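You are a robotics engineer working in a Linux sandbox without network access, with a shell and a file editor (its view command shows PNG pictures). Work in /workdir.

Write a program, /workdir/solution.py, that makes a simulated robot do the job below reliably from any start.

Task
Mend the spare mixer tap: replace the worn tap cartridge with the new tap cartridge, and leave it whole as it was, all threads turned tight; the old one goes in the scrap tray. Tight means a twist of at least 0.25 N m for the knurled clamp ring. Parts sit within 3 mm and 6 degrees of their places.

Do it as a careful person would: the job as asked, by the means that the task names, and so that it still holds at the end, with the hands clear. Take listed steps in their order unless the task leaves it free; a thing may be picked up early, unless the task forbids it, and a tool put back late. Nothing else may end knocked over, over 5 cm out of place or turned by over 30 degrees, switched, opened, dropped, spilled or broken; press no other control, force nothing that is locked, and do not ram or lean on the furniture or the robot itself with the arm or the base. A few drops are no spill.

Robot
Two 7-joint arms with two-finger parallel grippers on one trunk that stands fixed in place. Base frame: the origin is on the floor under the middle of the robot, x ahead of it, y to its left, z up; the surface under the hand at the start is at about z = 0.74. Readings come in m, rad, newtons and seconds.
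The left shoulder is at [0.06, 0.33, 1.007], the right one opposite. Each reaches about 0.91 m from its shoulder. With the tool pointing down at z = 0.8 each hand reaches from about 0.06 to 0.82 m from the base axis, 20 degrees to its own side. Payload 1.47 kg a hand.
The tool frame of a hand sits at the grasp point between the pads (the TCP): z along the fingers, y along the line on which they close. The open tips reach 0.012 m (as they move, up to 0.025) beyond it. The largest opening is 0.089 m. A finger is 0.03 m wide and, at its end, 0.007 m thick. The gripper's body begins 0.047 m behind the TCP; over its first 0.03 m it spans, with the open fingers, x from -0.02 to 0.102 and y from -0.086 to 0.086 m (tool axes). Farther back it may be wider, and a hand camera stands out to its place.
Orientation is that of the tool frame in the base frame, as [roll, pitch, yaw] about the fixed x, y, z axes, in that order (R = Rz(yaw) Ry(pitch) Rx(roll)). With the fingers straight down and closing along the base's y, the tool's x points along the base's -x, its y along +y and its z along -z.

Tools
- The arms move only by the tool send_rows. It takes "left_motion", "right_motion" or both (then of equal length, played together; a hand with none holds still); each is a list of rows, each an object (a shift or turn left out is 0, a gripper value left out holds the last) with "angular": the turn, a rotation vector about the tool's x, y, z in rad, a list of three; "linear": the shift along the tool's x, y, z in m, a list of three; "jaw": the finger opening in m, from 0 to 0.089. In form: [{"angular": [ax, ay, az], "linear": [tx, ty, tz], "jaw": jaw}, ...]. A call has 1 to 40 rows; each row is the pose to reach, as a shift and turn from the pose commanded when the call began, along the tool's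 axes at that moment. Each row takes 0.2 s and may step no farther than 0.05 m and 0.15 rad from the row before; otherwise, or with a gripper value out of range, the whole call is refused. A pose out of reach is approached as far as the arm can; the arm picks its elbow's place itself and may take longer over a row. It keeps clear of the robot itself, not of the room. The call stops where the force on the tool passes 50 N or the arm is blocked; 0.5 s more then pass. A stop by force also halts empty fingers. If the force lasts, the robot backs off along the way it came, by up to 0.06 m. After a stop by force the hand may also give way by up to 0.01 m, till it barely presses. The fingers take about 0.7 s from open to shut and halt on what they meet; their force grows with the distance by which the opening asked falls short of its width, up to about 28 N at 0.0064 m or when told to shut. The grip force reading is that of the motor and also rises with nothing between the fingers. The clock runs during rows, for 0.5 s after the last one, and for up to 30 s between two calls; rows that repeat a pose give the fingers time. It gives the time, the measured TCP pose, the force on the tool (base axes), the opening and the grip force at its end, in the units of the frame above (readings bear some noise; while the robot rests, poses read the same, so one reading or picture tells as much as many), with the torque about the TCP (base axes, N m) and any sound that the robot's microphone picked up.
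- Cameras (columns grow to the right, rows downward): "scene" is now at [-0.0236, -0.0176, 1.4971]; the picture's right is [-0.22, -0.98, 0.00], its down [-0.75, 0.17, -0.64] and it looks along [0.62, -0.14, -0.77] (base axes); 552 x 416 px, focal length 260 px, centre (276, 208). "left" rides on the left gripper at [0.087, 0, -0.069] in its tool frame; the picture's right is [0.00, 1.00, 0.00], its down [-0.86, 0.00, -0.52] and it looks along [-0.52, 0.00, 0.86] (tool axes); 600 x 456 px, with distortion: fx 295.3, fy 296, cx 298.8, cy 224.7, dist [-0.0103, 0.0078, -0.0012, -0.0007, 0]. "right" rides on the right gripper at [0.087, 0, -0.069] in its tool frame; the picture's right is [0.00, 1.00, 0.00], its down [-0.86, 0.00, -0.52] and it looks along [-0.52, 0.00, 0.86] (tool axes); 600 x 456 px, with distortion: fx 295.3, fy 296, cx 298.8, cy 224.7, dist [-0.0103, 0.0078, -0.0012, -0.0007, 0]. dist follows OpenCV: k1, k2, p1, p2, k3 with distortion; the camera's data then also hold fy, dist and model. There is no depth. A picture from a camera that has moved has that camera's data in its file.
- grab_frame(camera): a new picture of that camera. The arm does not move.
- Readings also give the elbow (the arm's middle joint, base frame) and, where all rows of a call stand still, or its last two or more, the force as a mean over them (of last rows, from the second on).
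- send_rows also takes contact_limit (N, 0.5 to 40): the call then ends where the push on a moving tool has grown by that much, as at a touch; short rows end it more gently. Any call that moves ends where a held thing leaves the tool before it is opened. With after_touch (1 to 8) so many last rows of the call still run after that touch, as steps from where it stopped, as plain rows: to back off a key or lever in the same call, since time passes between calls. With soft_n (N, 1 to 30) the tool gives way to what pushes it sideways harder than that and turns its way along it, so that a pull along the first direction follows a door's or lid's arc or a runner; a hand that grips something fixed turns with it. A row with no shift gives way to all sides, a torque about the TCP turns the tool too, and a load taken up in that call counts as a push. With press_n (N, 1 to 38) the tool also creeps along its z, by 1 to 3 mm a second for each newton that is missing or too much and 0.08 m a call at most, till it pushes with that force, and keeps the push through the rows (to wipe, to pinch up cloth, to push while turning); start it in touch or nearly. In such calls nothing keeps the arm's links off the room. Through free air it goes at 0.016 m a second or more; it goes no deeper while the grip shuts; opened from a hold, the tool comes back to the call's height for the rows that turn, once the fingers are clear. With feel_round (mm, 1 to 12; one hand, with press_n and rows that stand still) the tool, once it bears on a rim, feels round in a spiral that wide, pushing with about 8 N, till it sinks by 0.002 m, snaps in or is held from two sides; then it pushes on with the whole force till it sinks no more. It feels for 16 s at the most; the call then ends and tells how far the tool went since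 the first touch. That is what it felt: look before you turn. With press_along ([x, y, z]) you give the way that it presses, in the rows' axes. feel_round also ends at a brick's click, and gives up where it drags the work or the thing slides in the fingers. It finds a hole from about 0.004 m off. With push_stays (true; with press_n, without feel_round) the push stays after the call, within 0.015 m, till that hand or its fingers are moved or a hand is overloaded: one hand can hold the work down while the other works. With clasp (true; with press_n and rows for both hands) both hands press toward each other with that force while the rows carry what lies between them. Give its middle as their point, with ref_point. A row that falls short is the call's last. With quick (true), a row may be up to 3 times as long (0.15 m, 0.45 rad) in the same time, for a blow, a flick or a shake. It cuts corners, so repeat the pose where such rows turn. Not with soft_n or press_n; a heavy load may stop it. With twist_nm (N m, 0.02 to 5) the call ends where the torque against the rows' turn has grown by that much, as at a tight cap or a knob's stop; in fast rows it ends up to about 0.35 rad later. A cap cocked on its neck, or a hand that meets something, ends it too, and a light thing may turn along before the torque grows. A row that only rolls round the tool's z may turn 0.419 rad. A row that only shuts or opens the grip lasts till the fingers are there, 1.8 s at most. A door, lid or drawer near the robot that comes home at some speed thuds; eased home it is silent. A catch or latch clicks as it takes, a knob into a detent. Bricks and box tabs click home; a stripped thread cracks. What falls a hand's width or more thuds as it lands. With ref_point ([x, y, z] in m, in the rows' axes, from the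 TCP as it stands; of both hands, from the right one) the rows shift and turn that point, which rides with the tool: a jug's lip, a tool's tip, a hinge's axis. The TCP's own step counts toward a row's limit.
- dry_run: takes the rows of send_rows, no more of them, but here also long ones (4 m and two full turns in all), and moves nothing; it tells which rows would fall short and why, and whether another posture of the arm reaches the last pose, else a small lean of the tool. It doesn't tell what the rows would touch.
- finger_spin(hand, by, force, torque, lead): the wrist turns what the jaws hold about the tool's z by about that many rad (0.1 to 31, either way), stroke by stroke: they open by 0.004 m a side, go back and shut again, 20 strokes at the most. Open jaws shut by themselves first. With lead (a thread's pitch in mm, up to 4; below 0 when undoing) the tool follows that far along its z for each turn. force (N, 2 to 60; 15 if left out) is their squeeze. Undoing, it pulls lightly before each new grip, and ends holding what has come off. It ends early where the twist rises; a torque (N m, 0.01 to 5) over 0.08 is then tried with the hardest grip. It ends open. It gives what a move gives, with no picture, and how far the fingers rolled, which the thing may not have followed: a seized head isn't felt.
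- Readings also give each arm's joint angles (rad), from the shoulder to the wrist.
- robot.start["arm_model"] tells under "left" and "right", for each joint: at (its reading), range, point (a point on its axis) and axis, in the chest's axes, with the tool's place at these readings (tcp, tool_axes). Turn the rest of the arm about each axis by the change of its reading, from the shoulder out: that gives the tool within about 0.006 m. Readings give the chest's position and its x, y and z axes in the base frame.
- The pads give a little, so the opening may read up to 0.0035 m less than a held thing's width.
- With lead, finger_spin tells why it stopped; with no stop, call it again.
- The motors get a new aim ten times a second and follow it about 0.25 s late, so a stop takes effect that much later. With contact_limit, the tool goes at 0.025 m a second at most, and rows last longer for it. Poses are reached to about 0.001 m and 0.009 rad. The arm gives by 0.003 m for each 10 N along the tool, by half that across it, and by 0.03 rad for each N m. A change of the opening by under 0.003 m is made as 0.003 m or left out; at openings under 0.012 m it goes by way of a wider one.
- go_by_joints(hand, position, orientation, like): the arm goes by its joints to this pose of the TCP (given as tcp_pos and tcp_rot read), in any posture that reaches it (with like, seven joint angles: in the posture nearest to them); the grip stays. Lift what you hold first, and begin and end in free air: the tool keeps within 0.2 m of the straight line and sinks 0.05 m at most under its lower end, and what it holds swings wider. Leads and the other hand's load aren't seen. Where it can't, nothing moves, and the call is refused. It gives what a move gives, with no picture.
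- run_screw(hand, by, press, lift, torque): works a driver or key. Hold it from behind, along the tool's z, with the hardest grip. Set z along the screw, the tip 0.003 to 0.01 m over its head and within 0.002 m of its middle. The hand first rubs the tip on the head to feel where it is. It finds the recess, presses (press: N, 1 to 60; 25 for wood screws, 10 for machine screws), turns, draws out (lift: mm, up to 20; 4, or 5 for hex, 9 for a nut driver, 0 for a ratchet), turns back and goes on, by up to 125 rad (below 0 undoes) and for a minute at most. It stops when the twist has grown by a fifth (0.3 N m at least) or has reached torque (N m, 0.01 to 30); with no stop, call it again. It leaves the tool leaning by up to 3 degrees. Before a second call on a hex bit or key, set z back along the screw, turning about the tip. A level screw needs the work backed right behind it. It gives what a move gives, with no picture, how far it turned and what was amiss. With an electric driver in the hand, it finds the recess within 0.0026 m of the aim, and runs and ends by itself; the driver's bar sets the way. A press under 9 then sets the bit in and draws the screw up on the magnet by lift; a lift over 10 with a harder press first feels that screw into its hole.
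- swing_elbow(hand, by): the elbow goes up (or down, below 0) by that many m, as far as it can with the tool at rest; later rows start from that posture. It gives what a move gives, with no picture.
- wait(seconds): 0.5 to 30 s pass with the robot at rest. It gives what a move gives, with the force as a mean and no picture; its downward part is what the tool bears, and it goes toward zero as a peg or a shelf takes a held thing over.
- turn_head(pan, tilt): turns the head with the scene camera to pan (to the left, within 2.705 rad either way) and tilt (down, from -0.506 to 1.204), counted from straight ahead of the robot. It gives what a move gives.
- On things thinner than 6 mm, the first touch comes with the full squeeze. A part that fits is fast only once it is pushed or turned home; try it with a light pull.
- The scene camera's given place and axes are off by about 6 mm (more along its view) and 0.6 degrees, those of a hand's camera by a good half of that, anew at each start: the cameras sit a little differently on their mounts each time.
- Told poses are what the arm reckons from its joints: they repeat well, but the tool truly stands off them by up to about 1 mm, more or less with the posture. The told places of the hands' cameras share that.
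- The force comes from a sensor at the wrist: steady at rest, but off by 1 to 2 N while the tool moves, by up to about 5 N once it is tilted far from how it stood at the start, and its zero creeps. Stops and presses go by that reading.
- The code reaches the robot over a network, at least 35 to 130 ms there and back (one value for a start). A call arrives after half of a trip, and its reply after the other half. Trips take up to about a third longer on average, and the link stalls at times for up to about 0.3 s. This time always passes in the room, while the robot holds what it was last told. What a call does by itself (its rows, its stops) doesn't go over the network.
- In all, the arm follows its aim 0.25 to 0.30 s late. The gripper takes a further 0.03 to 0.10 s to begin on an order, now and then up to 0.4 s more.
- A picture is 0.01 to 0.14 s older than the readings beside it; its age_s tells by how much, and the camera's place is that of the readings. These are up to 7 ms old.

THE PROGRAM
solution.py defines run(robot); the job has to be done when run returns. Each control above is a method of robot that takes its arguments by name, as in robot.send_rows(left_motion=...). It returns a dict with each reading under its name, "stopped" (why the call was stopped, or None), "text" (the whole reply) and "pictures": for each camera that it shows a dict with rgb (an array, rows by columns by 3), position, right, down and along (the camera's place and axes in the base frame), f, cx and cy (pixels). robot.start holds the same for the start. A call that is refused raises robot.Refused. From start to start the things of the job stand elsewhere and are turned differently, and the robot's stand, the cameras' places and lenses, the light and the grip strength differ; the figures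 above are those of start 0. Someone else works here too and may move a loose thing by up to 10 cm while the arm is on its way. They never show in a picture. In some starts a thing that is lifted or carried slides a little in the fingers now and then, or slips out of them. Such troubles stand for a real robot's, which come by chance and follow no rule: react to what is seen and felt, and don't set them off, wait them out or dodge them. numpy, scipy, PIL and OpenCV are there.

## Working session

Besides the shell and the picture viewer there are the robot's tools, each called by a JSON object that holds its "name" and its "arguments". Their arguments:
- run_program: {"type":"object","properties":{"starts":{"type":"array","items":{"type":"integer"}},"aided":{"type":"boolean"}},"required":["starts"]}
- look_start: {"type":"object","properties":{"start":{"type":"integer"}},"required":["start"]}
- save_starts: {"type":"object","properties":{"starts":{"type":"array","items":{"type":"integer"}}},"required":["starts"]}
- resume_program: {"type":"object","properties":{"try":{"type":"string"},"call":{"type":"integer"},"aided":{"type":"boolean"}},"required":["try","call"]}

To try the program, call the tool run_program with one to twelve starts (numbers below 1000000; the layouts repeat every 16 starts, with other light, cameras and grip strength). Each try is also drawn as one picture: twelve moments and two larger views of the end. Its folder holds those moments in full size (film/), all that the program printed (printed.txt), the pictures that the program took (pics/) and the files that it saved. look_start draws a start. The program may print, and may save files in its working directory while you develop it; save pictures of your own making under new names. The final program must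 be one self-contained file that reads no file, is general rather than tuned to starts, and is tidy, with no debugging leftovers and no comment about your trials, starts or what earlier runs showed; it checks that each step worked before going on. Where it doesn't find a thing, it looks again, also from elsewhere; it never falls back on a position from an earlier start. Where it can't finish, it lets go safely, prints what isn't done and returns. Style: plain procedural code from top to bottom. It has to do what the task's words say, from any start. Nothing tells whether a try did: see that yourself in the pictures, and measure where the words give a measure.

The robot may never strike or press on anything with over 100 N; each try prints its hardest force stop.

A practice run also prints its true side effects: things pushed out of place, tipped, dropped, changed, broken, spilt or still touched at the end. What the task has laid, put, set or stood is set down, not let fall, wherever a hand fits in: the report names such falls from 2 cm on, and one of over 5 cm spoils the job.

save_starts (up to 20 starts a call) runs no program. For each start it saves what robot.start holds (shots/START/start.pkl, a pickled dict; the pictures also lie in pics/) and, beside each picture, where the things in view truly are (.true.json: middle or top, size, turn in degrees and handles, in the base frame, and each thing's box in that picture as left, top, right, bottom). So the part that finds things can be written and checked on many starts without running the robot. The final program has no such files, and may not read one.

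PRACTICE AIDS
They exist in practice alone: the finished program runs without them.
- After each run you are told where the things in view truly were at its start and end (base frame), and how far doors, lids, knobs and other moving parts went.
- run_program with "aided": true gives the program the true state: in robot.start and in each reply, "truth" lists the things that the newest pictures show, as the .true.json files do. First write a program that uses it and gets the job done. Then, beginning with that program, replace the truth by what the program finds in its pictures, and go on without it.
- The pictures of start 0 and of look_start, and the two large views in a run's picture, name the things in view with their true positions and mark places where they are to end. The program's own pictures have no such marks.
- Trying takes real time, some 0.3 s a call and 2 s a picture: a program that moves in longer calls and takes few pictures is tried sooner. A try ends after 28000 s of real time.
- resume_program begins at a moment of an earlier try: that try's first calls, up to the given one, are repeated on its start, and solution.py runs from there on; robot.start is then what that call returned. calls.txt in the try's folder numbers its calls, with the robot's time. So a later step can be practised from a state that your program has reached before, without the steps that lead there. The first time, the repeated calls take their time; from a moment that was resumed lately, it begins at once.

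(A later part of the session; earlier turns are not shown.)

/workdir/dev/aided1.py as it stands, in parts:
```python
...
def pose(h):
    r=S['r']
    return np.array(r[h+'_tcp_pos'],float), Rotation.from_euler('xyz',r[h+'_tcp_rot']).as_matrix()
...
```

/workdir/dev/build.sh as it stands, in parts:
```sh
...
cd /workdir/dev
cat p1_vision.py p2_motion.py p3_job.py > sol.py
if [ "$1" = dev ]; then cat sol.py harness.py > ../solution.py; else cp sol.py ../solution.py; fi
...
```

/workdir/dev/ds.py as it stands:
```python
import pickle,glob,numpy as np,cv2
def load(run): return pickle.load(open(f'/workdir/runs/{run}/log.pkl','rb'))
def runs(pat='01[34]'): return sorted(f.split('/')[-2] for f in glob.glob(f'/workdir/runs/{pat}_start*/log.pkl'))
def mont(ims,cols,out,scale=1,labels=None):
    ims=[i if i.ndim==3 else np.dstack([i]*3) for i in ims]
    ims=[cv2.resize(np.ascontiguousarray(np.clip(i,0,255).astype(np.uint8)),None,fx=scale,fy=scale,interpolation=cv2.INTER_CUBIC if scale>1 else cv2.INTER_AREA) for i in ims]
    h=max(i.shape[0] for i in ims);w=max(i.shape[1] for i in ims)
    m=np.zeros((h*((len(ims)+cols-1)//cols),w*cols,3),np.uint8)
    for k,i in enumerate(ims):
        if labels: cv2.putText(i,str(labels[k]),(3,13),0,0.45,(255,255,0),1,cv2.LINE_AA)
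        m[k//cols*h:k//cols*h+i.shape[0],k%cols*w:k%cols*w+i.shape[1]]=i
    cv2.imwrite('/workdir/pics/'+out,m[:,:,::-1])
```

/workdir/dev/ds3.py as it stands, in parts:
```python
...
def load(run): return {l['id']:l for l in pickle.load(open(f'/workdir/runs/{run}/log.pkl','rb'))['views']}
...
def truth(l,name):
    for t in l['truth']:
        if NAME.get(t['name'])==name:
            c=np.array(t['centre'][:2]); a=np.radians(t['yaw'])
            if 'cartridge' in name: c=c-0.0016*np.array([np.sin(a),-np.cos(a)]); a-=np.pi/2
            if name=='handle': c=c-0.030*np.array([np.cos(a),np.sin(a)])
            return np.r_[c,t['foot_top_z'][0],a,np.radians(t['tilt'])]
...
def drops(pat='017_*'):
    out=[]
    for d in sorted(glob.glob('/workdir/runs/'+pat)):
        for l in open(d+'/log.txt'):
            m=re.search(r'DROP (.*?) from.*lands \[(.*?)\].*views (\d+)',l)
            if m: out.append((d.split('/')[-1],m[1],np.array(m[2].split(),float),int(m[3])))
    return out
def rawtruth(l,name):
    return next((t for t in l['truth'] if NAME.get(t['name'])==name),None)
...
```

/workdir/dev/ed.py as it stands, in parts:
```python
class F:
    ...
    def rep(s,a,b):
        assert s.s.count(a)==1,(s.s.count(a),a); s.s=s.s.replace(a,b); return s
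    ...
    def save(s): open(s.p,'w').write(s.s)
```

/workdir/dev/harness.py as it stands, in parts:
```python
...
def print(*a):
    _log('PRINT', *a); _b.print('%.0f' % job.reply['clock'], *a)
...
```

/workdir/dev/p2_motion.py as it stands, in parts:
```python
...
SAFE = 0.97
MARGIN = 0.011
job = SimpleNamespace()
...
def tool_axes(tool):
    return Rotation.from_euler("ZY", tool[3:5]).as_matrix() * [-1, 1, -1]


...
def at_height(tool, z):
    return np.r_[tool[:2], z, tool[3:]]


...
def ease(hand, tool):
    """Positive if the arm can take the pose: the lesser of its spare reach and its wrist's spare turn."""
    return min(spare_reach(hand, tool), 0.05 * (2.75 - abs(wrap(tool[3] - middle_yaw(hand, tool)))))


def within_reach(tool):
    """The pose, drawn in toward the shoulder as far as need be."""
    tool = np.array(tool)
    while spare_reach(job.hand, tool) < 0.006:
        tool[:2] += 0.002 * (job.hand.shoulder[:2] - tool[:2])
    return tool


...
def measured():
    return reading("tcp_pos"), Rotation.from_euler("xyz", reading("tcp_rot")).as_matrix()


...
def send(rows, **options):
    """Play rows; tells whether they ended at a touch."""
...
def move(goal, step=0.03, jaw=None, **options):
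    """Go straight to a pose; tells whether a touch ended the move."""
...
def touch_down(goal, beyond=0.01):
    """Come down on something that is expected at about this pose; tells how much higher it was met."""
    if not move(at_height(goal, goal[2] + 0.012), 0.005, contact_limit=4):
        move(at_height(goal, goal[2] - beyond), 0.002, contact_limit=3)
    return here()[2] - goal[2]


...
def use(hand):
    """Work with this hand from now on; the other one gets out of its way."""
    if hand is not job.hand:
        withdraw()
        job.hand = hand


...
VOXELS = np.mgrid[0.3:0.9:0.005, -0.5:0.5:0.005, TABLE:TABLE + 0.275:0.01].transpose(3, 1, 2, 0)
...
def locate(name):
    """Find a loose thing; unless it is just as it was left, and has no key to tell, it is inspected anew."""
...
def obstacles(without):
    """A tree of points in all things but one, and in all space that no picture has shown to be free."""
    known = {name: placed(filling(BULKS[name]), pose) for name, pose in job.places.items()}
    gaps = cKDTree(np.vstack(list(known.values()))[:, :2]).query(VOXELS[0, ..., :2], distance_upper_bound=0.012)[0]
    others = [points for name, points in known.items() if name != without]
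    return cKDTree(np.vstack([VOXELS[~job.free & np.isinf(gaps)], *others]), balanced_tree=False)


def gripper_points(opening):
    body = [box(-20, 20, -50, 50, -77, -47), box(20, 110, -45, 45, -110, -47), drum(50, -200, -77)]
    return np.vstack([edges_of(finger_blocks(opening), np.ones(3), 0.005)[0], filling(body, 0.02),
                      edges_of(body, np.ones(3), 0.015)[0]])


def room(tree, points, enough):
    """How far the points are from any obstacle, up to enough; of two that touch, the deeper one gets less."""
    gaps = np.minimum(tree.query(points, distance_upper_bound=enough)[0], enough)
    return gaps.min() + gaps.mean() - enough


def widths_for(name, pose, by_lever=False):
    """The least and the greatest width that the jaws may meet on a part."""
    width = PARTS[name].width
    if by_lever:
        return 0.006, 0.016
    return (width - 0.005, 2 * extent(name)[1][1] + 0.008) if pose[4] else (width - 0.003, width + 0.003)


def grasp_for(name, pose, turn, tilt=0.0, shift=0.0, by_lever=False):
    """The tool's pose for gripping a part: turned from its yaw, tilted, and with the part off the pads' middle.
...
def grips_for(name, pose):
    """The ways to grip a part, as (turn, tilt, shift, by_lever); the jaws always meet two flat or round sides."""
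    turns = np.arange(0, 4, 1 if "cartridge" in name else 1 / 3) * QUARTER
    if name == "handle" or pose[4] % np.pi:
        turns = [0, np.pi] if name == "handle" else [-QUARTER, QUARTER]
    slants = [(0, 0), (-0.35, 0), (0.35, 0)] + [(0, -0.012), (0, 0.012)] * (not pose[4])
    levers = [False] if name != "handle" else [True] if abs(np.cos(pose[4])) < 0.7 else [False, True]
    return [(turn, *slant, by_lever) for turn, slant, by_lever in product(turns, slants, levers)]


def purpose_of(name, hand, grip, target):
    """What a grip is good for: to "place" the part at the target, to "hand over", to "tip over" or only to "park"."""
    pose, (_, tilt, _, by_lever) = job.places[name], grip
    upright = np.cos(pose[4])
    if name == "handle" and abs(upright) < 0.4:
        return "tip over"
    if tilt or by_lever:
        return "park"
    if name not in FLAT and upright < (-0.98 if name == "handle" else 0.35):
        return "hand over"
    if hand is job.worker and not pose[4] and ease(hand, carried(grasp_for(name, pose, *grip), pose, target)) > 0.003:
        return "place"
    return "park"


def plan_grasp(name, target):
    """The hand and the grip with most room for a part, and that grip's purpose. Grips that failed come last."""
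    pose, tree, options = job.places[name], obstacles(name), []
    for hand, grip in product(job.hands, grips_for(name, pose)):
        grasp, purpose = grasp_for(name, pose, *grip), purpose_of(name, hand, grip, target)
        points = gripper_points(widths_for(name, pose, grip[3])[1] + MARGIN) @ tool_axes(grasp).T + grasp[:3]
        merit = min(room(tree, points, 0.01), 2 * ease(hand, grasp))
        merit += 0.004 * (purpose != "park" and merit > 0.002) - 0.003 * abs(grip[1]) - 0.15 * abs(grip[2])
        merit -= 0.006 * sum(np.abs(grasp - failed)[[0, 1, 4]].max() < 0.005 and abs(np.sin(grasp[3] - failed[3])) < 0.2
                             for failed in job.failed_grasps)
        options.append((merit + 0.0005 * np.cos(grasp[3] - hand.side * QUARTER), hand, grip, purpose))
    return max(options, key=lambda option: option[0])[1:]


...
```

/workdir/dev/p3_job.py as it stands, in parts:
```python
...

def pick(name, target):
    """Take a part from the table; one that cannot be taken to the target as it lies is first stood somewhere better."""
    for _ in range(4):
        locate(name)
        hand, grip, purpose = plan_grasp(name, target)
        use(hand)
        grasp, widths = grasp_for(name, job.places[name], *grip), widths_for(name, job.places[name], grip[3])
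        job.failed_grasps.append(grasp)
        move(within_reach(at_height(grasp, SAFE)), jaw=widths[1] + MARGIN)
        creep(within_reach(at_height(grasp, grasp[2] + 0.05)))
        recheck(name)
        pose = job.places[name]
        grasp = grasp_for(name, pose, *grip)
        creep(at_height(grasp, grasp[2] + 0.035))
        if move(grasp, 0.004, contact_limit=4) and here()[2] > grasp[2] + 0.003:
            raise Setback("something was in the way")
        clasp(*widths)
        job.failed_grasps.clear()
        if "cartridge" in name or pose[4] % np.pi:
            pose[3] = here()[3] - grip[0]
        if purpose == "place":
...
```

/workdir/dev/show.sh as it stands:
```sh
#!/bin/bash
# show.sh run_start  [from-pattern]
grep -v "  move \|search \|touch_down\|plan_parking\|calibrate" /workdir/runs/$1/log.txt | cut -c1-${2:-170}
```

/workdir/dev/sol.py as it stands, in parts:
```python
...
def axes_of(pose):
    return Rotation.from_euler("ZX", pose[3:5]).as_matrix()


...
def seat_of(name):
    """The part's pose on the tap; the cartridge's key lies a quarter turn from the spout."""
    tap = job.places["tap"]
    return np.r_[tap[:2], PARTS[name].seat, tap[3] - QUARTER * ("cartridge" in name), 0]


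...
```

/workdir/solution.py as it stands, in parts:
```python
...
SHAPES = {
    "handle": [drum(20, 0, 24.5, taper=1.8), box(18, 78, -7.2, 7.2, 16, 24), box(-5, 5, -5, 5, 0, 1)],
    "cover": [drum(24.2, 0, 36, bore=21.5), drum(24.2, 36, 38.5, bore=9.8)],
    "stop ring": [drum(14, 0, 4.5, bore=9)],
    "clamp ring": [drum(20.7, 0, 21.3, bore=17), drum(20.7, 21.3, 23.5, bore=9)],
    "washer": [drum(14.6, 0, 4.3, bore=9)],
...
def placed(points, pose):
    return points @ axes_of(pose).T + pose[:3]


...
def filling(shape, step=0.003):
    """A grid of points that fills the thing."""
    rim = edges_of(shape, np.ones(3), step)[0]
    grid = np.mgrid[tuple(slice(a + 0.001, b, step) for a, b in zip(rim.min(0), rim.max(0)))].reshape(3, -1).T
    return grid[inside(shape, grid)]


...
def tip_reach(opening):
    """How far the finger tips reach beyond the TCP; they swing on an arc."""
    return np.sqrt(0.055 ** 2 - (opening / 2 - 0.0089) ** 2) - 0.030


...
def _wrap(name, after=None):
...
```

```bash
cd /workdir/dev; cat ed.py build.sh; cat > edit1.py <<'E'
from ed import F
F('p2_motion.py').rep('''        return 0.006, 0.016
''','''        return 0.006, 0.019
''').rep('''    slants = [(0, 0), (-0.35, 0), (0.35, 0)] + [(0, -0.012), (0, 0.012)] * (not pose[4])
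    levers = [False] if name != "handle" else [True] if abs(np.cos(pose[4])) < 0.7 else [False, True]
    return [(turn, *slant, by_lever) for turn, slant, by_lever in product(turns, slants, levers)]
''','''    lies = abs(np.cos(pose[4])) < 0.4
    shifts = (0.018, 0.036) if lies and name != "handle" else () if pose[4] else (-0.012, 0.012)
    slants = [(0, 0), (-0.35, 0), (0.35, 0)] + [(0, shift) for shift in shifts]
    levers = [False] if name != "handle" else [True] if abs(np.cos(pose[4])) < 0.7 else [False, True]
    return [(turn, tilt, shift * np.copysign(1, turn), by_lever)
            for turn, (tilt, shift), by_lever in product(turns, slants, levers)]
''').rep('''    pose, (_, tilt, _, by_lever) = job.places[name], grip
''','''    pose, (_, tilt, shift, by_lever) = job.places[name], grip
''').rep('''    if tilt or by_lever:
''','''    if tilt or by_lever or shift and pose[4]:
''').save()
E
python3 edit1.py; ./build.sh dev
cat > t20.py <<'E'
from ds3 import *
import sys
def restore(run,vid):
    P=pickle.load(open(f'/workdir/runs/{run}/log.pkl','rb')); l={x['id']:x for x in P['views']}[vid]
    job.free=np.unpackbits(P['free'])[:VOXELS[...,0].size].reshape(VOXELS.shape[:-1]).astype(bool)
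    job.places={n:p.copy() for n,p in l['places'].items()}
    job.hands=[SimpleNamespace(name=n,side=s,mount=np.zeros(6),shoulder=np.array([0.06,0.33*s,1.007])*[1,0.33/0.33,1]) for n,s in (('left',1),('right',-1))]
    st=pickle.load(open('/workdir/shots/0/start.pkl','rb'))
    for h in job.hands: h.shoulder=np.array(l['r']['chest position'])+st['arm_model'][h.name]['point'][0]@np.array(l['r']['chest axes'])
    job.worker=job.hands[job.places['tap'][1]<0]; job.hand=job.worker; job.failed_grasps=[]
    return l
if __name__=='__main__':
  for run,vid,name in (('019_start4',102,'washer'),('019_start4',126,'worn cartridge'),('019_start8',72,'worn cartridge')):
    restore(run,vid); pose=job.places[name]; tree=obstacles(name); out=[]
    for hand,grip in product(job.hands,grips_for(name,pose)):
        g=grasp_for(name,pose,*grip); pts=gripper_points(widths_for(name,pose,grip[3])[1]+MARGIN)@tool_axes(g).T+g[:3]
        out.append((round(room(tree,pts,0.01)*1000,1),round(ease(hand,g)*1000),hand.name,np.round(grip,3).tolist(),np.round((axes_of(pose).T@(g[:3]-pose[:3]))*1000).tolist()))
    print(run,name); [print('  ',o) for o in sorted(out,reverse=True)[:12]]
    print(plan_grasp(name,seat_of(name))[1:])
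E
OMP_NUM_THREADS=1 python3 t20.py
```

```text
class F:
    def __init__(s,p): s.p=p; s.s=open(p).read()
    def rep(s,a,b):
        assert s.s.count(a)==1,(s.s.count(a),a); s.s=s.s.replace(a,b); return s
    def between(s,a,b,new):
        i=s.s.index(a); j=s.s.index(b,i) if b else len(s.s); s.s=s.s[:i]+new+s.s[j:]; return s
    def save(s): open(s.p,'w').write(s.s)
#!/bin/bash
# build.sh [dev]  -> /workdir/solution.py
cd /workdir/dev
cat p1_vision.py p2_motion.py p3_job.py > sol.py
if [ "$1" = dev ]; then cat sol.py harness.py > ../solution.py; else cp sol.py ../solution.py; fi
python3 -m pyflakes sol.py 2>/dev/null; python3 -c "import ast;ast.parse(open('../solution.py').read())"; wc -l sol.py
1134 sol.pyTraceback (most recent call last):
  File "/workdir/dev/t20.py", line 14, in <module>
    restore(run,vid); pose=job.places[name]; tree=obstacles(name); out=[]
    ~~~~~~~^^^^^^^^^
  File "/workdir/dev/t20.py", line 10, in restore
    job.worker=job.hands[job.places['tap'][1]<0]; job.hand=job.worker; job.failed_grasps=[]
               ~~~~~~~~~^^^^^^^^^^^^^^^^^^^^^^^^
TypeError: list indices must be integers or slices, not numpy.bool
```

```bash
cd /workdir/dev; sed -i "s/job.hands\[job.places\['tap'\]\[1\]<0\]/job.hands[int(job.places['tap'][1]<0)]/" t20.py; ls /workdir/shots | head -3; OMP_NUM_THREADS=1 python3 t20.py
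```

```text
0
1
10
019_start4 washer
   (np.float64(6.3), 93, 'right', [4.189, 0.0, 0.012, 0.0], [-6.0, -10.0, 26.0])
   (np.float64(6.3), 74, 'left', [4.189, 0.0, 0.012, 0.0], [-6.0, -10.0, 26.0])
   (np.float64(6.3), 25, 'right', [1.047, 0.0, -0.012, 0.0], [-6.0, -10.0, 26.0])
   (np.float64(6.3), 0, 'left', [1.047, 0.0, -0.012, 0.0], [-6.0, -10.0, 26.0])
   (np.float64(3.2), 128, 'right', [5.236, 0.0, 0.012, 0.0], [6.0, -10.0, 26.0])
   (np.float64(3.2), 64, 'left', [5.236, 0.0, 0.012, 0.0], [6.0, -10.0, 26.0])
   (np.float64(3.2), 53, 'left', [2.094, 0.0, -0.012, 0.0], [6.0, -10.0, 26.0])
   (np.float64(3.2), -10, 'right', [2.094, 0.0, -0.012, 0.0], [6.0, -10.0, 26.0])
   (np.float64(2.6), 8, 'left', [1.571, 0.35, 0.0, 0.0], [-0.0, -1.0, 29.0])
   (np.float64(2.6), -3, 'right', [1.571, 0.35, 0.0, 0.0], [-0.0, -1.0, 29.0])
   (np.float64(1.6), 121, 'right', [4.712, 0.35, 0.0, 0.0], [0.0, 1.0, 29.0])
   (np.float64(1.6), 93, 'left', [4.712, 0.35, 0.0, 0.0], [0.0, 1.0, 29.0])
((np.float64(1.0471975511965976), 0, np.float64(-0.012), False), 'place')
019_start4 worn cartridge
   (np.float64(0.7), 64, 'left', [1.571, -0.35, 0.0, 0.0], [-0.0, 18.0, 19.0])
   (np.float64(0.7), 12, 'right', [1.571, -0.35, 0.0, 0.0], [-0.0, 18.0, 19.0])
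   (np.float64(0.6), 106, 'right', [-1.571, 0.35, -0.0, 0.0], [-0.0, 18.0, 19.0])
   (np.float64(0.6), 46, 'left', [-1.571, 0.35, -0.0, 0.0], [-0.0, 18.0, 19.0])
   (np.float64(0.2), 72, 'left', [1.571, 0.0, 0.0, 0.0], [-0.0, 15.0, 19.0])
   (np.float64(0.2), 12, 'right', [1.571, 0.0, 0.0, 0.0], [-0.0, 15.0, 19.0])
   (np.float64(0.1), 106, 'right', [-1.571, 0.0, -0.0, 0.0], [-0.0, 15.0, 19.0])
   (np.float64(0.1), 46, 'left', [-1.571, 0.0, -0.0, 0.0], [-0.0, 15.0, 19.0])
   (np.float64(-0.0), 72, 'left', [1.571, 0.35, 0.0, 0.0], [-0.0, 18.0, 20.0])
   (np.float64(-0.0), 12, 'right', [1.571, 0.35, 0.0, 0.0], [-0.0, 18.0, 20.0])
   (np.float64(-0.1), 106, 'right', [-1.571, -0.35, -0.0, 0.0], [-0.0, 18.0, 20.0])
   (np.float64(-0.1), 46, 'left', [-1.571, -0.35, -0.0, 0.0], [-0.0, 18.0, 20.0])
((1.5707963267948966, 0, np.float64(0.0), False), 'hand over')
019_start8 worn cartridge
   (np.float64(0.2), 51, 'right', [1.571, 0.35, 0.0, 0.0], [-0.0, 18.0, 20.0])
   (np.float64(0.2), 51, 'right', [1.571, -0.35, 0.0, 0.0], [-0.0, 18.0, 19.0])
   (np.float64(0.2), -10, 'left', [1.571, 0.35, 0.0, 0.0], [-0.0, 18.0, 20.0])
   (np.float64(0.2), -10, 'left', [1.571, -0.35, 0.0, 0.0], [-0.0, 18.0, 19.0])
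   (np.float64(0.1), 127, 'left', [-1.571, 0.35, -0.0, 0.0], [-0.0, 18.0, 19.0])
   (np.float64(0.1), 67, 'right', [-1.571, 0.35, -0.0, 0.0], [-0.0, 18.0, 19.0])
   (np.float64(0.1), 51, 'right', [1.571, 0.0, 0.0, 0.0], [-0.0, 15.0, 19.0])
   (np.float64(0.1), -10, 'left', [1.571, 0.0, 0.0, 0.0], [-0.0, 15.0, 19.0])
   (np.float64(-0.1), 121, 'left', [-1.571, 0.0, -0.0, 0.0], [-0.0, 15.0, 19.0])
   (np.float64(-0.1), 67, 'right', [-1.571, 0.0, -0.0, 0.0], [-0.0, 15.0, 19.0])
   (np.float64(-0.2), 67, 'right', [-1.571, -0.35, -0.0, 0.0], [-0.0, 18.0, 20.0])
   (np.float64(-0.2), 49, 'right', [1.571, 0.0, 0.018, 0.0], [-0.0, 15.0, 1.0])
((1.5707963267948966, 0, np.float64(0.0), False), 'hand over')
```

```bash
cd /workdir/dev; sed -i 's/shift \* np.copysign(1, turn)/shift * np.copysign(1, -turn)/' p2_motion.py; ./build.sh dev; echo; OMP_NUM_THREADS=1 python3 t20.py | tail -28 | cut -c1-110; python3 - <<'E'
from ds3 import *
L=load('019_start4')
for i in L:
    l=L[i]
    if 'handle' in l['places'] and rawtruth(l,'handle') and i%4==0: print(i,np.round(l['places']['handle'],3),np.round(truth(l,'handle'),3))
E
./show.sh 019_start4 150 | sed -n '/DROP handle/,/RESULT handle/p' | tail -8
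```

```text
1134 sol.py

019_start4 worn cartridge
   (np.float64(10.0), 75, 'left', [1.571, 0.0, -0.036, 0.0], [-0.0, 15.0, 55.0])
   (np.float64(10.0), 14, 'right', [1.571, 0.0, -0.036, 0.0], [-0.0, 15.0, 55.0])
   (np.float64(3.8), 74, 'left', [1.571, 0.0, -0.018, 0.0], [0.0, 15.0, 37.0])
   (np.float64(3.8), 13, 'right', [1.571, 0.0, -0.018, 0.0], [0.0, 15.0, 37.0])
   (np.float64(1.8), 105, 'right', [-1.571, 0.0, 0.018, 0.0], [0.0, 15.0, 37.0])
   (np.float64(1.8), 44, 'left', [-1.571, 0.0, 0.018, 0.0], [0.0, 15.0, 37.0])
   (np.float64(1.6), 104, 'right', [-1.571, 0.0, 0.036, 0.0], [-0.0, 15.0, 55.0])
   (np.float64(1.6), 43, 'left', [-1.571, 0.0, 0.036, 0.0], [-0.0, 15.0, 55.0])
   (np.float64(0.7), 64, 'left', [1.571, -0.35, -0.0, 0.0], [-0.0, 18.0, 19.0])
   (np.float64(0.7), 12, 'right', [1.571, -0.35, -0.0, 0.0], [-0.0, 18.0, 19.0])
   (np.float64(0.6), 106, 'right', [-1.571, 0.35, 0.0, 0.0], [-0.0, 18.0, 19.0])
   (np.float64(0.6), 46, 'left', [-1.571, 0.35, 0.0, 0.0], [-0.0, 18.0, 19.0])
((1.5707963267948966, 0, np.float64(-0.036), False), 'park')
019_start8 worn cartridge
   (np.float64(1.1), 52, 'right', [1.571, 0.0, -0.018, 0.0], [-0.0, 15.0, 37.0])
   (np.float64(1.1), -9, 'left', [1.571, 0.0, -0.018, 0.0], [-0.0, 15.0, 37.0])
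   (np.float64(0.8), 54, 'right', [1.571, 0.0, -0.036, 0.0], [-0.0, 15.0, 55.0])
   (np.float64(0.8), -9, 'left', [1.571, 0.0, -0.036, 0.0], [-0.0, 15.0, 55.0])
   (np.float64(0.6), 127, 'left', [-1.571, 0.0, 0.018, 0.0], [-0.0, 15.0, 37.0])
   (np.float64(0.6), 66, 'right', [-1.571, 0.0, 0.018, 0.0], [-0.0, 15.0, 37.0])
   (np.float64(0.3), 127, 'left', [-1.571, 0.0, 0.036, 0.0], [-0.0, 15.0, 55.0])
   (np.float64(0.3), 64, 'right', [-1.571, 0.0, 0.036, 0.0], [-0.0, 15.0, 55.0])
   (np.float64(0.2), 51, 'right', [1.571, 0.35, -0.0, 0.0], [-0.0, 18.0, 20.0])
   (np.float64(0.2), 51, 'right', [1.571, -0.35, -0.0, 0.0], [-0.0, 18.0, 19.0])
   (np.float64(0.2), -10, 'left', [1.571, 0.35, -0.0, 0.0], [-0.0, 18.0, 20.0])
   (np.float64(0.2), -10, 'left', [1.571, -0.35, -0.0, 0.0], [-0.0, 18.0, 19.0])
((1.5707963267948966, 0, np.float64(-0.0), False), 'hand over')
20 [ 0.456 -0.119  0.764  6.89   3.142] [ 0.454 -0.119  0.74   0.628  3.142]
28 [ 0.501 -0.23   0.74   7.842  0.   ] [ 0.5   -0.23   0.74   1.536  0.   ]
32 [ 0.501 -0.23   0.74   7.842  0.   ] [ 0.5   -0.23   0.74   1.536  0.   ]
36 [ 0.501 -0.23   0.74   7.842  0.   ] [ 0.5   -0.23   0.74   1.536  0.   ]
40 [ 0.501 -0.23   0.74   7.842  0.   ] [ 0.5   -0.23   0.74   1.536  0.   ]
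44 [ 0.501 -0.23   0.74   7.842  0.   ] [ 0.5   -0.23   0.74   1.536  0.   ]
48 [ 0.501 -0.23   0.74   7.842  0.   ] [ 0.5   -0.23   0.74   1.536  0.   ]
52 [ 0.501 -0.23   0.74   7.842  0.   ] [ 0.5   -0.23   0.74   1.536  0.   ]
56 [ 0.501 -0.23   0.74   7.842  0.   ] [ 0.5   -0.23   0.74   1.536  0.   ]
60 [ 0.501 -0.23   0.74   7.842  0.   ] [ 0.5   -0.23   0.74   1.536  0.   ]
64 [ 0.501 -0.23   0.74   7.842  0.   ] [ 0.5   -0.23   0.74   1.536  0.   ]
68 [ 0.501 -0.23   0.74   7.842  0.   ] [ 0.5   -0.23   0.74   1.536  0.   ]
72 [ 0.501 -0.23   0.74   7.842  0.   ] [ 0.5   -0.23   0.74   1.536  0.   ]
76 [ 0.501 -0.23   0.74   7.842  0.   ] [ 0.5   -0.23   0.74   1.536  0.   ]
80 [ 0.501 -0.23   0.74   7.842  0.   ] [ 0.5   -0.23   0.74   1.536  0.   ]
84 [ 0.501 -0.23   0.74   7.842  0.   ] [ 0.5   -0.23   0.74   1.536  0.   ]
88 [ 0.501 -0.23   0.74   7.842  0.   ] [ 0.5   -0.23   0.74   1.536  0.   ]
92 [ 0.501 -0.23   0.74   7.842  0.   ] [ 0.518 -0.219  0.74   3.089  0.   ]
96 [ 0.501 -0.23   0.74   7.842  0.   ] [ 0.518 -0.219  0.74   3.089  0.   ]
100 [ 0.501 -0.23   0.74   7.842  0.   ] [ 0.518 -0.219  0.74   3.089  0.   ]
104 [ 0.501 -0.23   0.74   7.842  0.   ] [ 0.519 -0.218  0.74   3.107  0.   ]
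108 [ 0.501 -0.23   0.74   7.842  0.   ] [ 0.525 -0.222  0.74   3.124  0.   ]
112 [ 0.501 -0.23   0.74   7.842  0.   ] [ 0.529 -0.215  0.74   3.142  0.   ]
116 [ 0.501 -0.23   0.74   7.842  0.   ] [ 0.532 -0.215  0.74   3.142  0.   ]
120 [ 0.501 -0.23   0.74   7.842  0.   ] [ 0.532 -0.215  0.74   3.142  0.   ]
124 [ 0.501 -0.23   0.74   7.842  0.   ] [ 0.532 -0.215  0.74   3.142  0.   ]
128 [ 0.501 -0.23   0.74   7.842  0.   ] [ 0.532 -0.215  0.74   3.142  0.   ]
132 [ 0.501 -0.23   0.74   7.842  0.   ] [ 0.532 -0.215  0.74   3.142  0.   ]
136 [ 0.501 -0.23   0.74   7.842  0.   ] [ 0.532 -0.215  0.74   3.142  0.   ]
140 [ 0.501 -0.23   0.74   7.842  0.   ] [ 0.532 -0.215  0.74   3.142  0.   ]
144 [ 0.501 -0.23   0.74   7.842  0.   ] [ 0.532 -0.215  0.74   3.142  0.   ]
148 [ 0.501 -0.23   0.74   7.842  0.   ] [ 0.532 -0.215  0.74   3.142  0.   ]
152 [ 0.501 -0.23   0.74   7.842  0.   ] [ 0.532 -0.215  0.74   3.142  0.   ]
156 [ 0.501 -0.23   0.74   7.842  0.   ] [ 0.517 -0.206  0.74  -2.601  0.   ]
160 [ 0.501 -0.23   0.74   7.842  0.   ] [ 0.517 -0.206  0.74  -2.601  0.   ]
164 [ 0.501 -0.23   0.74   7.842  0.   ] [ 0.517 -0.206  0.74  -2.601  0.   ]
168 [ 0.501 -0.23   0.74   7.842  0.   ] [ 0.517 -0.206  0.74  -2.601  0.   ]
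265 #91 hand_over -> None  
300 #107  inspect handle [500.6 -231.6 740.0 449 0] -> [501.9 -231.9 740.0 448 0]  (12.9s)
300 #107 locate handle -> None [501.9 -231.9 740.0 448 0]ERR [2.0 -0.9 0.0 -0 0] (15.3s)
300 #107 plan_grasp handle [601.6 -80.3 874.0 270 0] -> (right, (3.1416, 0, 0, False), place)  
327 #112 recheck handle -> None v25 [500.7 -231.3 740.0 447 0]ERR [0.7 -0.3 0.0 -1 0] 
336 #117 lift handle [500.7 -231.5 740.0 449 0] -> None offset [-0.1  0.3 29.4] 
356 #127 locate handle -> None [500.7 -229.8 740.0 449 0]ERR [0.7 0.2 0.0 1 0] (2.3s)
356 #127 RESULT handle ok [500.0 -230.0 740.0 88 0]
```

```bash
cd /workdir/dev; cat > edit2.py <<'E'
from ed import F
F('p2_motion.py').rep('''    return max(options, key=lambda option: option[0])[1:]
''','''    merit, hand, grip, purpose = max(options, key=lambda option: option[0])
    hemmed_in = job.failed_grasps and merit < 0.001 and (pose[4] or "cartridge" not in name)
    return hand, grip, "drag" if hemmed_in else purpose


def plan_drag(name):
    """Where shut finger tips can bear on the top of a hemmed-in part, and its freest way out."""
    pose, tree = job.places[name], obstacles(name)
    points = placed(filling(SHAPES[name][:2], 0.002), pose)
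    top = points[points[:, 2] > points[:, 2].max() - 0.003].mean(0)
    turns = np.radians(np.arange(0, 360, 15))
    way = max(0.05 * np.c_[np.cos(turns), np.sin(turns), 0 * turns],
              key=lambda way: sum(room(tree, points + share * way, 0.02) for share in (0.1, 0.3, 0.6, 1)))
    tool = max((np.r_[top + [0, 0, tip_reach(0)], turn, 0] for turn in turns), key=lambda tool: min(
        room(tree, gripper_points(0) @ tool_axes(tool).T + tool[:3], 0.01), ease(job.hand, tool)))
    return tool, way
''').save()
F('p3_job.py').rep('''def pick(name, target):
''','''def drag(name):
    """Bear lightly on a part that the jaws have no room to grip, and slide it into the open."""
    tool, way = plan_drag(name)
    move(within_reach(at_height(tool, SAFE)), jaw=0)
    if touch_down(tool) < 0.008:
        send([{"linear": (way @ measured()[1] * share).tolist()} for share in np.linspace(0.05, 1, 20)], press_n=4)
    job.failed_grasps.clear()
    job.lost_at = job.places.pop(name) + np.r_[way, 0, 0]


def pick(name, target):
''').rep('''    for _ in range(4):
        locate(name)
        hand, grip, purpose = plan_grasp(name, target)
        use(hand)
''','''    for _ in range(4):
        locate(name)
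        for other in [other for other in job.places if job.failed_grasps and other not in (name, "tap")]:
            if np.linalg.norm((job.places[other] - job.places[name])[:2]) < 0.13:
                locate(other)
        hand, grip, purpose = plan_grasp(name, target)
        use(hand)
        if purpose == "drag":
            drag(name)
            continue
''').save()
E
python3 edit2.py; ./build.sh dev
cat > mkresume.py <<'E'
# mkresume.py run view 'python body' : appends a hook that restores the state as it was at that view
import sys,pickle,zlib,base64,numpy as np
run,vid,body=sys.argv[1],int(sys.argv[2]),sys.argv[3]
P=pickle.load(open(f'/workdir/runs/{run}/log.pkl','rb')); V={x['id']:x for x in P['views']}; l=V[vid]
st=pickle.load(open('/workdir/shots/0/start.pkl','rb'))
mounts={x['hand']:x['mount'].tolist() for x in P['views'] if x['id']<=vid}
sh={n:(np.array(l['r']['chest position'])+st['arm_model'][n]['point'][0]@np.array(l['r']['chest axes'])).tolist() for n in ('left','right')}
open('/workdir/solution.py','a').write(f'''
for _n in ('hand_over', 'inspect', 'throw_out', 'tip_over', 'drag', 'plan_drag'): _wrap(_n)
def _job(robot):
    import zlib, base64
    job.robot, job.reply, job.held, job.first_felt, job.failed_grasps, job.setbacks = robot, robot.start, None, {{}}, [], 0
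    job.free = np.unpackbits(np.frombuffer(zlib.decompress(base64.b64decode({base64.b64encode(zlib.compress(P['free'].tobytes()))!r})), np.uint8))[:VOXELS[..., 0].size].reshape(VOXELS.shape[:-1]).astype(bool)
    job.places = {{n: np.array(p) for n, p in { {n:p.tolist() for n,p in l['places'].items()} !r}.items()}}
    job.hands = [SimpleNamespace(name=n, side=s, mount=np.array({mounts!r}[n]), shoulder=np.array({sh!r}[n])) for n, s in (("left", 1), ("right", -1))]
    job.worker = job.hands[int(job.places['tap'][1] < 0)]; job.hand = job.hands[{int(l['hand']=='right')}]; job.lost_at = job.places['tap']
    {body}
_run = _job
''')
print('call',l['call'])
E
python3 mkresume.py 019_start8 71 "persist(drag, 'worn cartridge'); persist(locate, 'worn cartridge'); persist(throw_out); persist(drag, 'washer'); persist(locate, 'washer'); persist(drag, 'clamp ring'); persist(locate, 'clamp ring'); persist(drag, 'cover'); persist(locate, 'cover'); persist(drag, 'handle'); persist(locate, 'handle')"; grep -n "^42[01]\b" /workdir/runs/019_start8/calls.txt | cut -c1-150; head -3 /workdir/runs/019_start8/calls.txt | cut -c1-200
```

```text
1165 sol.py
call 421
420:420 1028.9 s send_rows
421:421 1028.9 s grab_frame
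1 1.6 s go_by_joints
2 3.6 s go_by_joints
3 4.4 s send_rows
```

{"name": "resume_program", "arguments": {"try": "019_start8", "call": 421, "aided": true}}

```text
start 8: the program ran to its end; ended at 1396 s after 139 calls; force stops 0; side effects: none; picture: runs/020_start8/film.png
truly, at the start (base frame, m): new tap cartridge middle [0.402, 0.035, 0.777], turned -103.0 degrees; tap handle middle [0.6, -0.11, 0.887], turned -90.0 degrees; tap cover middle [0.6, -0.08, 0.854], turned -90.0 degrees; tap scrap top [0.467, -0.068, 0.744], turned -53.0 degrees; swivel spout middle [0.472, 0.31, 0.815], turned -90.0 degrees; valve knob middle [0.48, 0.165, 0.751], turned -90.0 degrees; carbon cartridge middle [0.52, 0.235, 0.78], turned -90.0 degrees; sediment cartridge middle [0.565, 0.165, 0.78], turned -90.0 degrees; scrap tray middle [0.467, -0.068, 0.751], turned -53.0 degrees; mineral cartridge middle [0.61, 0.235, 0.78], turned -90.0 degrees; housing seal middle [0.495, 0.375, 0.758], turned -90.0 degrees
truly, at the end (base frame, m): new tap cartridge middle [0.402, 0.035, 0.777], turned -103.0 degrees; slip washer middle [0.58, -0.32, 0.742], turned -133.0 degrees; heat stop ring middle [0.44, -0.184, 0.743], turned -90.0 degrees; tap handle middle [0.527, -0.2, 0.753], turned 108.0 degrees; knurled clamp ring middle [0.377, -0.121, 0.752], turned 44.0 degrees; tap cover middle [0.522, 0.088, 0.759], turned -89.0 degrees; worn tap cartridge middle [0.46, -0.066, 0.781], turned -98.0 degrees; tap scrap top [0.464, -0.07, 0.744], turned -55.0 degrees; scrap tray middle [0.464, -0.07, 0.751], turned -55.0 degrees; tap leaflet middle [0.805, -0.044, 0.873], turned -94.0 degrees; long post middle [0.635, -0.528, 0.801], turned -90.0 degrees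; swivel spout middle [0.472, 0.31, 0.815], turned -90.0 degrees; housing seal middle [0.495, 0.375, 0.758], turned -90.0 degrees; long post middle [0.635, -0.586, 0.801], turned -90.0 degrees; housing seal middle [0.495, 0.46, 0.758], turned -90.0 degrees; carbon cartridge middle [0.52, 0.235, 0.78], turned -90.0 degrees
```

```bash
cd /workdir/dev; grep -v "search\|  move " /workdir/runs/020_start8/log.txt | cut -c1-200
```

```text
1029 #0  plan_drag worn cartridge -> ([538.2 -35.1 786.2 315 0], [-0.0354, 0.0354, 0.0])  
1041 #4  touch_down [538.2 -35.1 786.2 315 0] -> 0.0076  
1041 #5    press {'press_n': 4} [0.5029, 0.0011, 0.7723] [-0.1, -0.5, -0.6]
1046 #5 drag worn cartridge -> None  
1060 #14  inspect worn cartridge [546.4 -7.9 752.6 583 90] -> [547.0 -8.9 752.6 583 90]  (11.5s)
1060 #14 locate worn cartridge -> None [547.0 -8.9 752.6 583 90]ERR [27.0 -26.9 15.6 1 90] (12.4s)
1078 #17  locate worn cartridge -> None [546.3 -8.4 752.6 583 90]ERR [26.3 -26.4 15.6 1 90] (2.4s)
1082 #19  locate tray -> None [462.5 -67.0 740.0 306 0] 
1084 #21  locate worn cartridge -> None [546.5 -8.3 752.6 583 90]ERR [26.5 -26.3 15.6 1 90] (2.6s)
1084 #21  plan_grasp worn cartridge [462.5 -67.0 744.0 306 0] -> (right, (1.5708, 0, -0.0000, False), hand over)  
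1096 #25  recheck worn cartridge -> None v8 [546.3 -9.0 752.6 583 90] 
1104 #29  lift worn cartridge [546.3 -9.0 752.6 -137 90] -> None offset [-18.7  -0.3  15.3] 
1136 #41  hand_over -> None  
1136 #41  plan_parking worn cartridge [400.0 0.0 1000.0 -90 0] [400.0 0.0 935.9 -180 0] -> [410.0 98.7 740.0 -180 0]  
1145 #44  touch_down [410.0 98.7 804.1 -90 0] 0.0300 -> -0.0009  
1172 #57   inspect worn cartridge [410.7 97.8 740.0 266 0] -> [411.1 96.3 740.0 354 0]  (4.7s)
1172 #57  locate worn cartridge -> None [411.1 96.3 740.0 354 0]ERR [0.5 -1.4 0.0 -175 0] (5.7s)
1172 #57  plan_grasp worn cartridge [462.5 -67.0 744.0 306 0] -> (right, (4.7124, 0, -0.0000, False), place)  
1188 #61  recheck worn cartridge -> None v13 [411.2 97.2 740.0 353 0]ERR [0.6 -0.5 0.0 -176 0] 
1196 #66  lift worn cartridge [411.8 96.4 740.0 -367 0] -> None offset [-2.4  0.4 85.6] 
1209 #71  touch_down [462.6 -65.3 829.6 -97 0] 0.0300 -> -0.0002  
1215 #76  locate worn cartridge -> None [462.4 -66.2 744.0 267 0]ERR [0.8 0.0 0.0 95 0] (3.0s)
1219 #78  locate tray -> None [465.0 -70.3 740.0 306 0]ERR [1.0 -0.3 0.0 1 0] 
1219 #78 throw_out -> None  (18.1s)
1219 #78  plan_drag washer -> ([529.5 -320.6 766.3 45 0], [0.05, 0.0, 0.0])  
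1238 #83  touch_down [529.5 -320.6 766.3 45 0] -> 0.0030  
1238 #84    press {'press_n': 4} [0.5797, -0.3201, 0.7695] [-1.9, -0.6, 4.6]
1242 #84 drag washer -> None  
1262 #94  inspect washer [580.3 -320.7 740.0 270 0] -> [580.2 -321.1 740.0 270 0]  (2.6s)
1262 #94 locate washer -> None [580.2 -321.1 740.0 270 0]ERR [0.2 -1.1 0.0 43 180] (3.1s)
1262 #94  plan_drag clamp ring -> ([380.0 -140.3 787.3 75 0], [-0.0129, 0.0483, 0.0])  
1277 #98  touch_down [380.0 -140.3 787.3 75 0] -> 0.0014  
1277 #99    press {'press_n': 4} [0.3666, -0.0921, 0.7891] [-1.1, -1.6, 3.3]
1282 #99 drag clamp ring -> None  
1306 #109  inspect clamp ring [377.5 -121.8 740.0 270 0] -> [377.8 -122.2 740.0 270 0]  (6.4s)
1306 #109 locate clamp ring -> None [377.8 -122.2 740.0 270 0]ERR [0.8 -1.2 0.0 -134 0] (11.8s)
1306 #109  plan_drag cover -> ([485.7 83.0 800.9 0 0], [0.05, 0.0, 0.0])  
1330 #114  touch_down [485.7 83.0 800.9 0 0] -> 0.0025  
1330 #115    press {'press_n': 4} [0.5355, 0.0827, 0.8032] [-2.1, -1.2, 4.0]
1335 #115 drag cover -> None  
1350 #124  inspect cover [523.1 86.9 740.0 270 0] -> [523.2 86.0 740.0 270 0]  (6.9s)
1350 #124 locate cover -> None [523.2 86.0 740.0 270 0]ERR [1.2 -2.0 0.0 -1 0] (8.0s)
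1350 #124  plan_drag handle -> ([500.8 -229.6 786.3 60 0], [0.025, 0.0433, 0.0])  
1370 #128  touch_down [500.8 -229.6 786.3 60 0] -> 0.0013  
1370 #129    press {'press_n': 4} [0.5265, -0.1862, 0.7855] [-0.2, -1.5, 3.3]
1375 #129 drag handle -> None  
1396 #139  inspect handle [536.6 -228.9 740.0 467 0] -> [537.0 -230.4 740.0 468 0]  (13.9s)
1396 #139 locate handle -> None [537.0 -230.4 740.0 468 0]ERR [0.7 -1.9 0.0 -0 0] (16.5s)
```

```bash
cd /workdir/dev; cat > edit3.py <<'E'
from ed import F
F('p2_motion.py').rep('''    points = placed(filling(SHAPES[name][:2], 0.002), pose)
    top = points[points[:, 2] > points[:, 2].max() - 0.003].mean(0)
''','''    points, body = (placed(filling(shape, 0.002), pose) for shape in (SHAPES[name], SHAPES[name][:1]))
    top = body[body[:, 2] > body[:, 2].max() - 0.003].mean(0)
''').save()
F('p3_job.py').rep('if touch_down(tool) < 0.008:','if touch_down(tool) < 0.012:').save()
E
python3 edit3.py; ./build.sh dev; python3 - <<'E'
from ds3 import *
for d in drops(): 
    if d[1]=='handle': print(d)
E
grep -H "handle.*ERR.* \(8[0-9]\|9[0-9]\|10[0-9]\)\]" /workdir/runs/01[89]*/log.txt | cut -c1-200 | head; ls /workdir/runs; grep -H "feel_top.* -> 0.0[0-9][0-9][0-9]" /workdir/runs/01[2-9]*/log.txt | awk '$NF>0.004 || $(NF-0)>0.004' | cut -c1-150 | head
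```

```text
1165 sol.py
('017_start0', 'handle', array([536., 107., 740.,  41., 180.]), 15)
('017_start1', 'handle', array([604.6,  67. , 740. , -93. ,   0. ]), 15)
('017_start10', 'handle', array([ 530.8, -105. ,  740. , -111. ,    0. ]), 16)
('017_start2', 'handle', array([706.,  22., 740.,  92., 180.]), 15)
('017_start3', 'handle', array([699., 137., 740.,  78., 180.]), 16)
('017_start4', 'handle', array([549., -55., 733.,  76., 122.]), 15)
('017_start6', 'handle', array([463.,  -2., 740., -80., 180.]), 17)
('017_start8', 'handle', array([ 375., -179.,  740., -131.,  180.]), 15)
/workdir/runs/018_start6/log.txt:1198 #372  locate handle -> None [226.5 128.8 764.5 541 180]ERR [29.5 -0.2 36.5 6 90] (133.2s)
/workdir/runs/018_start6/log.txt:1518 #461 locate handle -> None [230.2 126.0 764.5 538 180]ERR [30.2 -3.0 36.5 4 90] (174.3s)
/workdir/runs/018_start6/log.txt:1536 #465 recheck handle -> None v170 [228.1 123.3 764.5 539 180]ERR [28.1 -5.7 36.5 5 90] 
/workdir/runs/018_start6/log.txt:2147 #642 locate handle -> None [232.5 124.4 764.5 550 180]ERR [24.5 2.4 42.5 9 90] (137.2s)
/workdir/runs/018_start6/log.txt:2484 #737 locate handle -> None [178.9 -13.1 745.7 270 -7]ERR [-29.1 -135.1 23.7 89 90] (163.4s)
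/workdir/runs/018_start6/log.txt:2751 #807 locate handle -> None [237.0 123.3 764.5 545 180]ERR [29.0 1.3 42.5 4 90] (118.0s)
/workdir/runs/018_start6/log.txt:3114 #913 locate handle -> None [182.7 104.6 748.4 450 0]ERR [-26.3 -17.4 26.4 -91 90] (185.2s)
002_start0
003_start0
004_start0
005_start0
006_start0
007_start0
008_start0
009_start0
010_start0
011_start0
012_start0
013_start0
013_start1
013_start2
013_start3
013_start4
013_start6
014_start10
014_start12
014_start14
014_start15
014_start16
014_start17
014_start18
014_start19
014_start20
014_start22
014_start24
014_start8
015_start32
015_start5
015_start7
015_start9
016_start21
016_start23
016_start25
016_start27
016_start29
016_start33
016_start34
016_start35
016_start36
016_start38
016_start40
016_start42
017_start0
017_start1
017_start10
017_start2
017_start3
017_start4
017_start6
017_start8
018_start0
018_start1
018_start6
019_start0
019_start10
019_start4
019_start8
020_start8
/workdir/runs/016_start29/log.txt:210 #110  feel_top cover -> 0.0151  
/workdir/runs/016_start29/log.txt:224 #120  feel_top cover -> 0.0180  
/workdir/runs/016_start29/log.txt:238 #130  feel_top cover -> 0.0178  
/workdir/runs/016_start29/log.txt:253 #140  feel_top cover -> 0.0179  
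/workdir/runs/016_start33/log.txt:509 #225  feel_top new cartridge 12 -> 0.0097  
/workdir/runs/016_start33/log.txt:518 #233  feel_top new cartridge -> 0.0100  
/workdir/runs/016_start35/log.txt:484 #221  feel_top new cartridge 12 -> 0.0102  
/workdir/runs/016_start35/log.txt:492 #229  feel_top new cartridge -> 0.0098  
```

```bash
cd /workdir/dev; ./show.sh 016_start29 150 | sed -n '1,40p' | tail -28; python3 - <<'E'
from ds3 import *
for run in ('016_start29','017_start4','018_start6'):
    L=load(run); print(run,[(i,l['call'],l['hand'][0],len(l.get('places',{}))) for i,l in L.items() if i<20 or (run[2]=='8' and 360<l['call']<380)])
E
```

```text
44 #22 locate tray -> None [480.5 -35.8 740.0 346 0]ERR [1.5 5.2 0.0 -0 0] (1.7s)
108 #51  key_side (v17, v18) [635.3 -154.6 740.0 361 0] -> 6.2966  
108 #51 locate new cartridge -> None [635.3 -154.6 740.0 361 0]ERR [0.9 -0.5 0.0 -2 0] (4.4s)
116 #57  feel_top handle -> 0.0000  
124 #61  lift handle [600.8 -29.6 874.0 270 0] 15 -> None offset [ 0.9  0.4 28.6] 
126 #63    >> stopped in row 24 (right hand): the held thing left the tool; the commanded pose is now the measured one
132 #63 PRINT take_off handle: it slipped out of the fingers
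143 #70  feel_top handle -> -0.0103  
155 #78  locate handle -> None [502.4 -142.5 740.0 278 0]ERR [1.6 0.8 0.0 0 0] (2.3s)
155 #78 take_off handle -> None  (2.3s)
189 #97  feel_top cover -> 0.0000  
196 #101    >> heard: pop
199 #101  lift cover [600.9 -29.5 835.0 270 0] 35 -> None offset [-0.8  0.8 35.7] 
201 #103    >> stopped in row 4 (right hand): the held thing left the tool; the commanded pose is now the measured one
202 #103 PRINT take_off cover: it slipped out of the fingers
210 #110  feel_top cover -> 0.0151  
216 #113 PRINT take_off cover: the jaws closed to 0 mm
224 #120  feel_top cover -> 0.0180  
229 #123 PRINT take_off cover: the jaws closed to 11 mm
238 #130  feel_top cover -> 0.0178  
244 #133 PRINT take_off cover: the jaws closed to 10 mm
253 #140  feel_top cover -> 0.0179  
258 #143 PRINT take_off cover: the jaws closed to 10 mm
258 #143 PRINT Not done: take_off cover
016_start29 [(1, 4, 'l', 0), (2, 6, 'r', 0), (3, 9, 'r', 1), (4, 12, 'r', 1), (5, 15, 'r', 1), (6, 17, 'r', 1), (7, 19, 'r', 1), (8, 22, 'r', 1), (9, 25, 'r', 2), (10, 28, 'r', 2), (11, 31, 'r', 2), (12, 34, 'r', 2), (13, 37, 'r', 2), (14, 40, 'r', 2), (15, 43, 'r', 2), (16, 46, 'r', 2), (17, 48, 'r', 2), (18, 51, 'r', 2), (19, 73, 'r', 3)]
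017_start4 [(1, 4, 'l', 0), (2, 6, 'r', 0), (3, 9, 'r', 1), (4, 12, 'r', 1), (5, 15, 'r', 1), (6, 17, 'r', 1), (7, 19, 'r', 1), (8, 22, 'r', 1), (9, 25, 'r', 2), (10, 27, 'r', 2), (11, 30, 'r', 2), (12, 46, 'r', 3), (13, 49, 'r', 3), (14, 51, 'r', 3), (15, 54, 'r', 3), (16, 57, 'r', 3), (17, 59, 'r', 3), (18, 62, 'r', 3), (19, 65, 'r', 3)]
018_start6 [(1, 4, 'l', 0), (2, 6, 'r', 0), (3, 9, 'l', 1), (4, 12, 'l', 1), (5, 15, 'l', 1), (6, 17, 'l', 1), (7, 20, 'l', 1), (8, 22, 'l', 1), (9, 24, 'l', 1), (10, 26, 'l', 1), (11, 28, 'l', 2), (12, 31, 'l', 2), (13, 33, 'l', 2), (14, 35, 'l', 2), (15, 37, 'l', 2), (16, 60, 'l', 3), (17, 63, 'l', 3), (18, 66, 'l', 3), (19, 69, 'l', 3), (126, 362, 'l', 3), (127, 364, 'l', 3), (128, 366, 'l', 3), (129, 368, 'l', 3), (130, 370, 'l', 3), (131, 372, 'l', 3), (132, 374, 'l', 4), (133, 377, 'l', 4)]
```

```bash
cd /workdir/dev; python3 - <<'E'
from ds3 import *
L=load('016_start29'); print(max(L), L[max(L)]['call'], L[max(L)]['places'])
E
./build.sh dev; python3 mkresume.py 016_start29 25 "persist(take_off, 'cover'); persist(take_off, 'stop ring')"
```

```text
25 90 {'tap': array([ 0.60080925, -0.02958987,  0.74      ,  4.70794852,  0.        ]), 'tray': array([ 0.48054467, -0.03582126,  0.74      ,  6.03773609,  0.        ]), 'new cartridge': array([ 0.63531275, -0.15456958,  0.74      ,  6.29655708,  0.        ]), 'handle': array([ 0.50238771, -0.14251708,  0.74      ,  4.85788833,  0.        ])}
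1165 sol.py
call 90
```

{"name": "resume_program", "arguments": {"try": "016_start29", "call": 103, "aided": true}}

```text
start 29: the program ran to its end; ended at 293 s after 33 calls; force stops 0; side effects: tap cover is still touched; picture: runs/021_start29/film.png
truly, at the start (base frame, m): new tap cartridge middle [0.636, -0.154, 0.777], turned 93.0 degrees; tap handle middle [0.6, -0.06, 0.887], turned -90.0 degrees; tap cover middle [0.6, -0.03, 0.854], turned -90.0 degrees; tap scrap top [0.479, -0.041, 0.744], turned -14.0 degrees; valve knob middle [0.48, 0.215, 0.751], turned -90.0 degrees; sediment cartridge middle [0.565, 0.215, 0.78], turned -90.0 degrees; swivel spout middle [0.472, 0.36, 0.815], turned -90.0 degrees; carbon cartridge middle [0.52, 0.285, 0.78], turned -90.0 degrees; scrap tray middle [0.479, -0.041, 0.751], turned -14.0 degrees
truly, at the end (base frame, m): new tap cartridge middle [0.636, -0.154, 0.777], turned 93.0 degrees; tap handle middle [0.505, -0.173, 0.753], turned -82.0 degrees; tap cover middle [0.39, 0.179, 0.762], turned -65.0 degrees; tap scrap top [0.479, -0.041, 0.744], turned -14.0 degrees; valve knob middle [0.48, 0.215, 0.751], turned -90.0 degrees; carbon cartridge middle [0.52, 0.285, 0.78], turned -90.0 degrees; sediment cartridge middle [0.565, 0.215, 0.78], turned -90.0 degrees; swivel spout middle [0.472, 0.36, 0.815], turned -90.0 degrees; mineral cartridge middle [0.61, 0.285, 0.78], turned -90.0 degrees; scrap tray middle [0.479, -0.041, 0.751], turned -14.0 degrees; housing seal middle [0.495, 0.425, 0.758], turned -90.0 degrees; housing seal middle [0.495, 0.51, 0.758], turned -90.0 degrees; seal board middle [0.495, 0.51, 0.752], turned -90.0 degrees; filter base middle [0.615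, 0.51, 0.765], turned -90.0 degrees; tap leaflet middle [0.818, 0.045, 0.873], turned -91.0 degrees; housing seal middle [0.495, 0.595, 0.758], turned -90.0 degrees
229 take off cover: something was in the way
241 take off cover: something was in the way
254 take off cover: something was in the way
266 take off cover: something was in the way
278 take off cover: something was in the way
293 take off cover: something was in the way
Traceback (most recent call last):
  File "solution.py", line 1237, in run
    try: _run(_Proxy(robot))
         ~~~~^^^^^^^^^^^^^^^
  File "solution.py", line 1249, in _job
    persist(take_off, 'cover'); persist(take_off, 'stop ring')
    ~~~~~~~^^^^^^^^^^^^^^^^^^^
  File "solution.py", line 1136, in persist
    raise Setback(title)
<run_path>.Setback: take off cover
```

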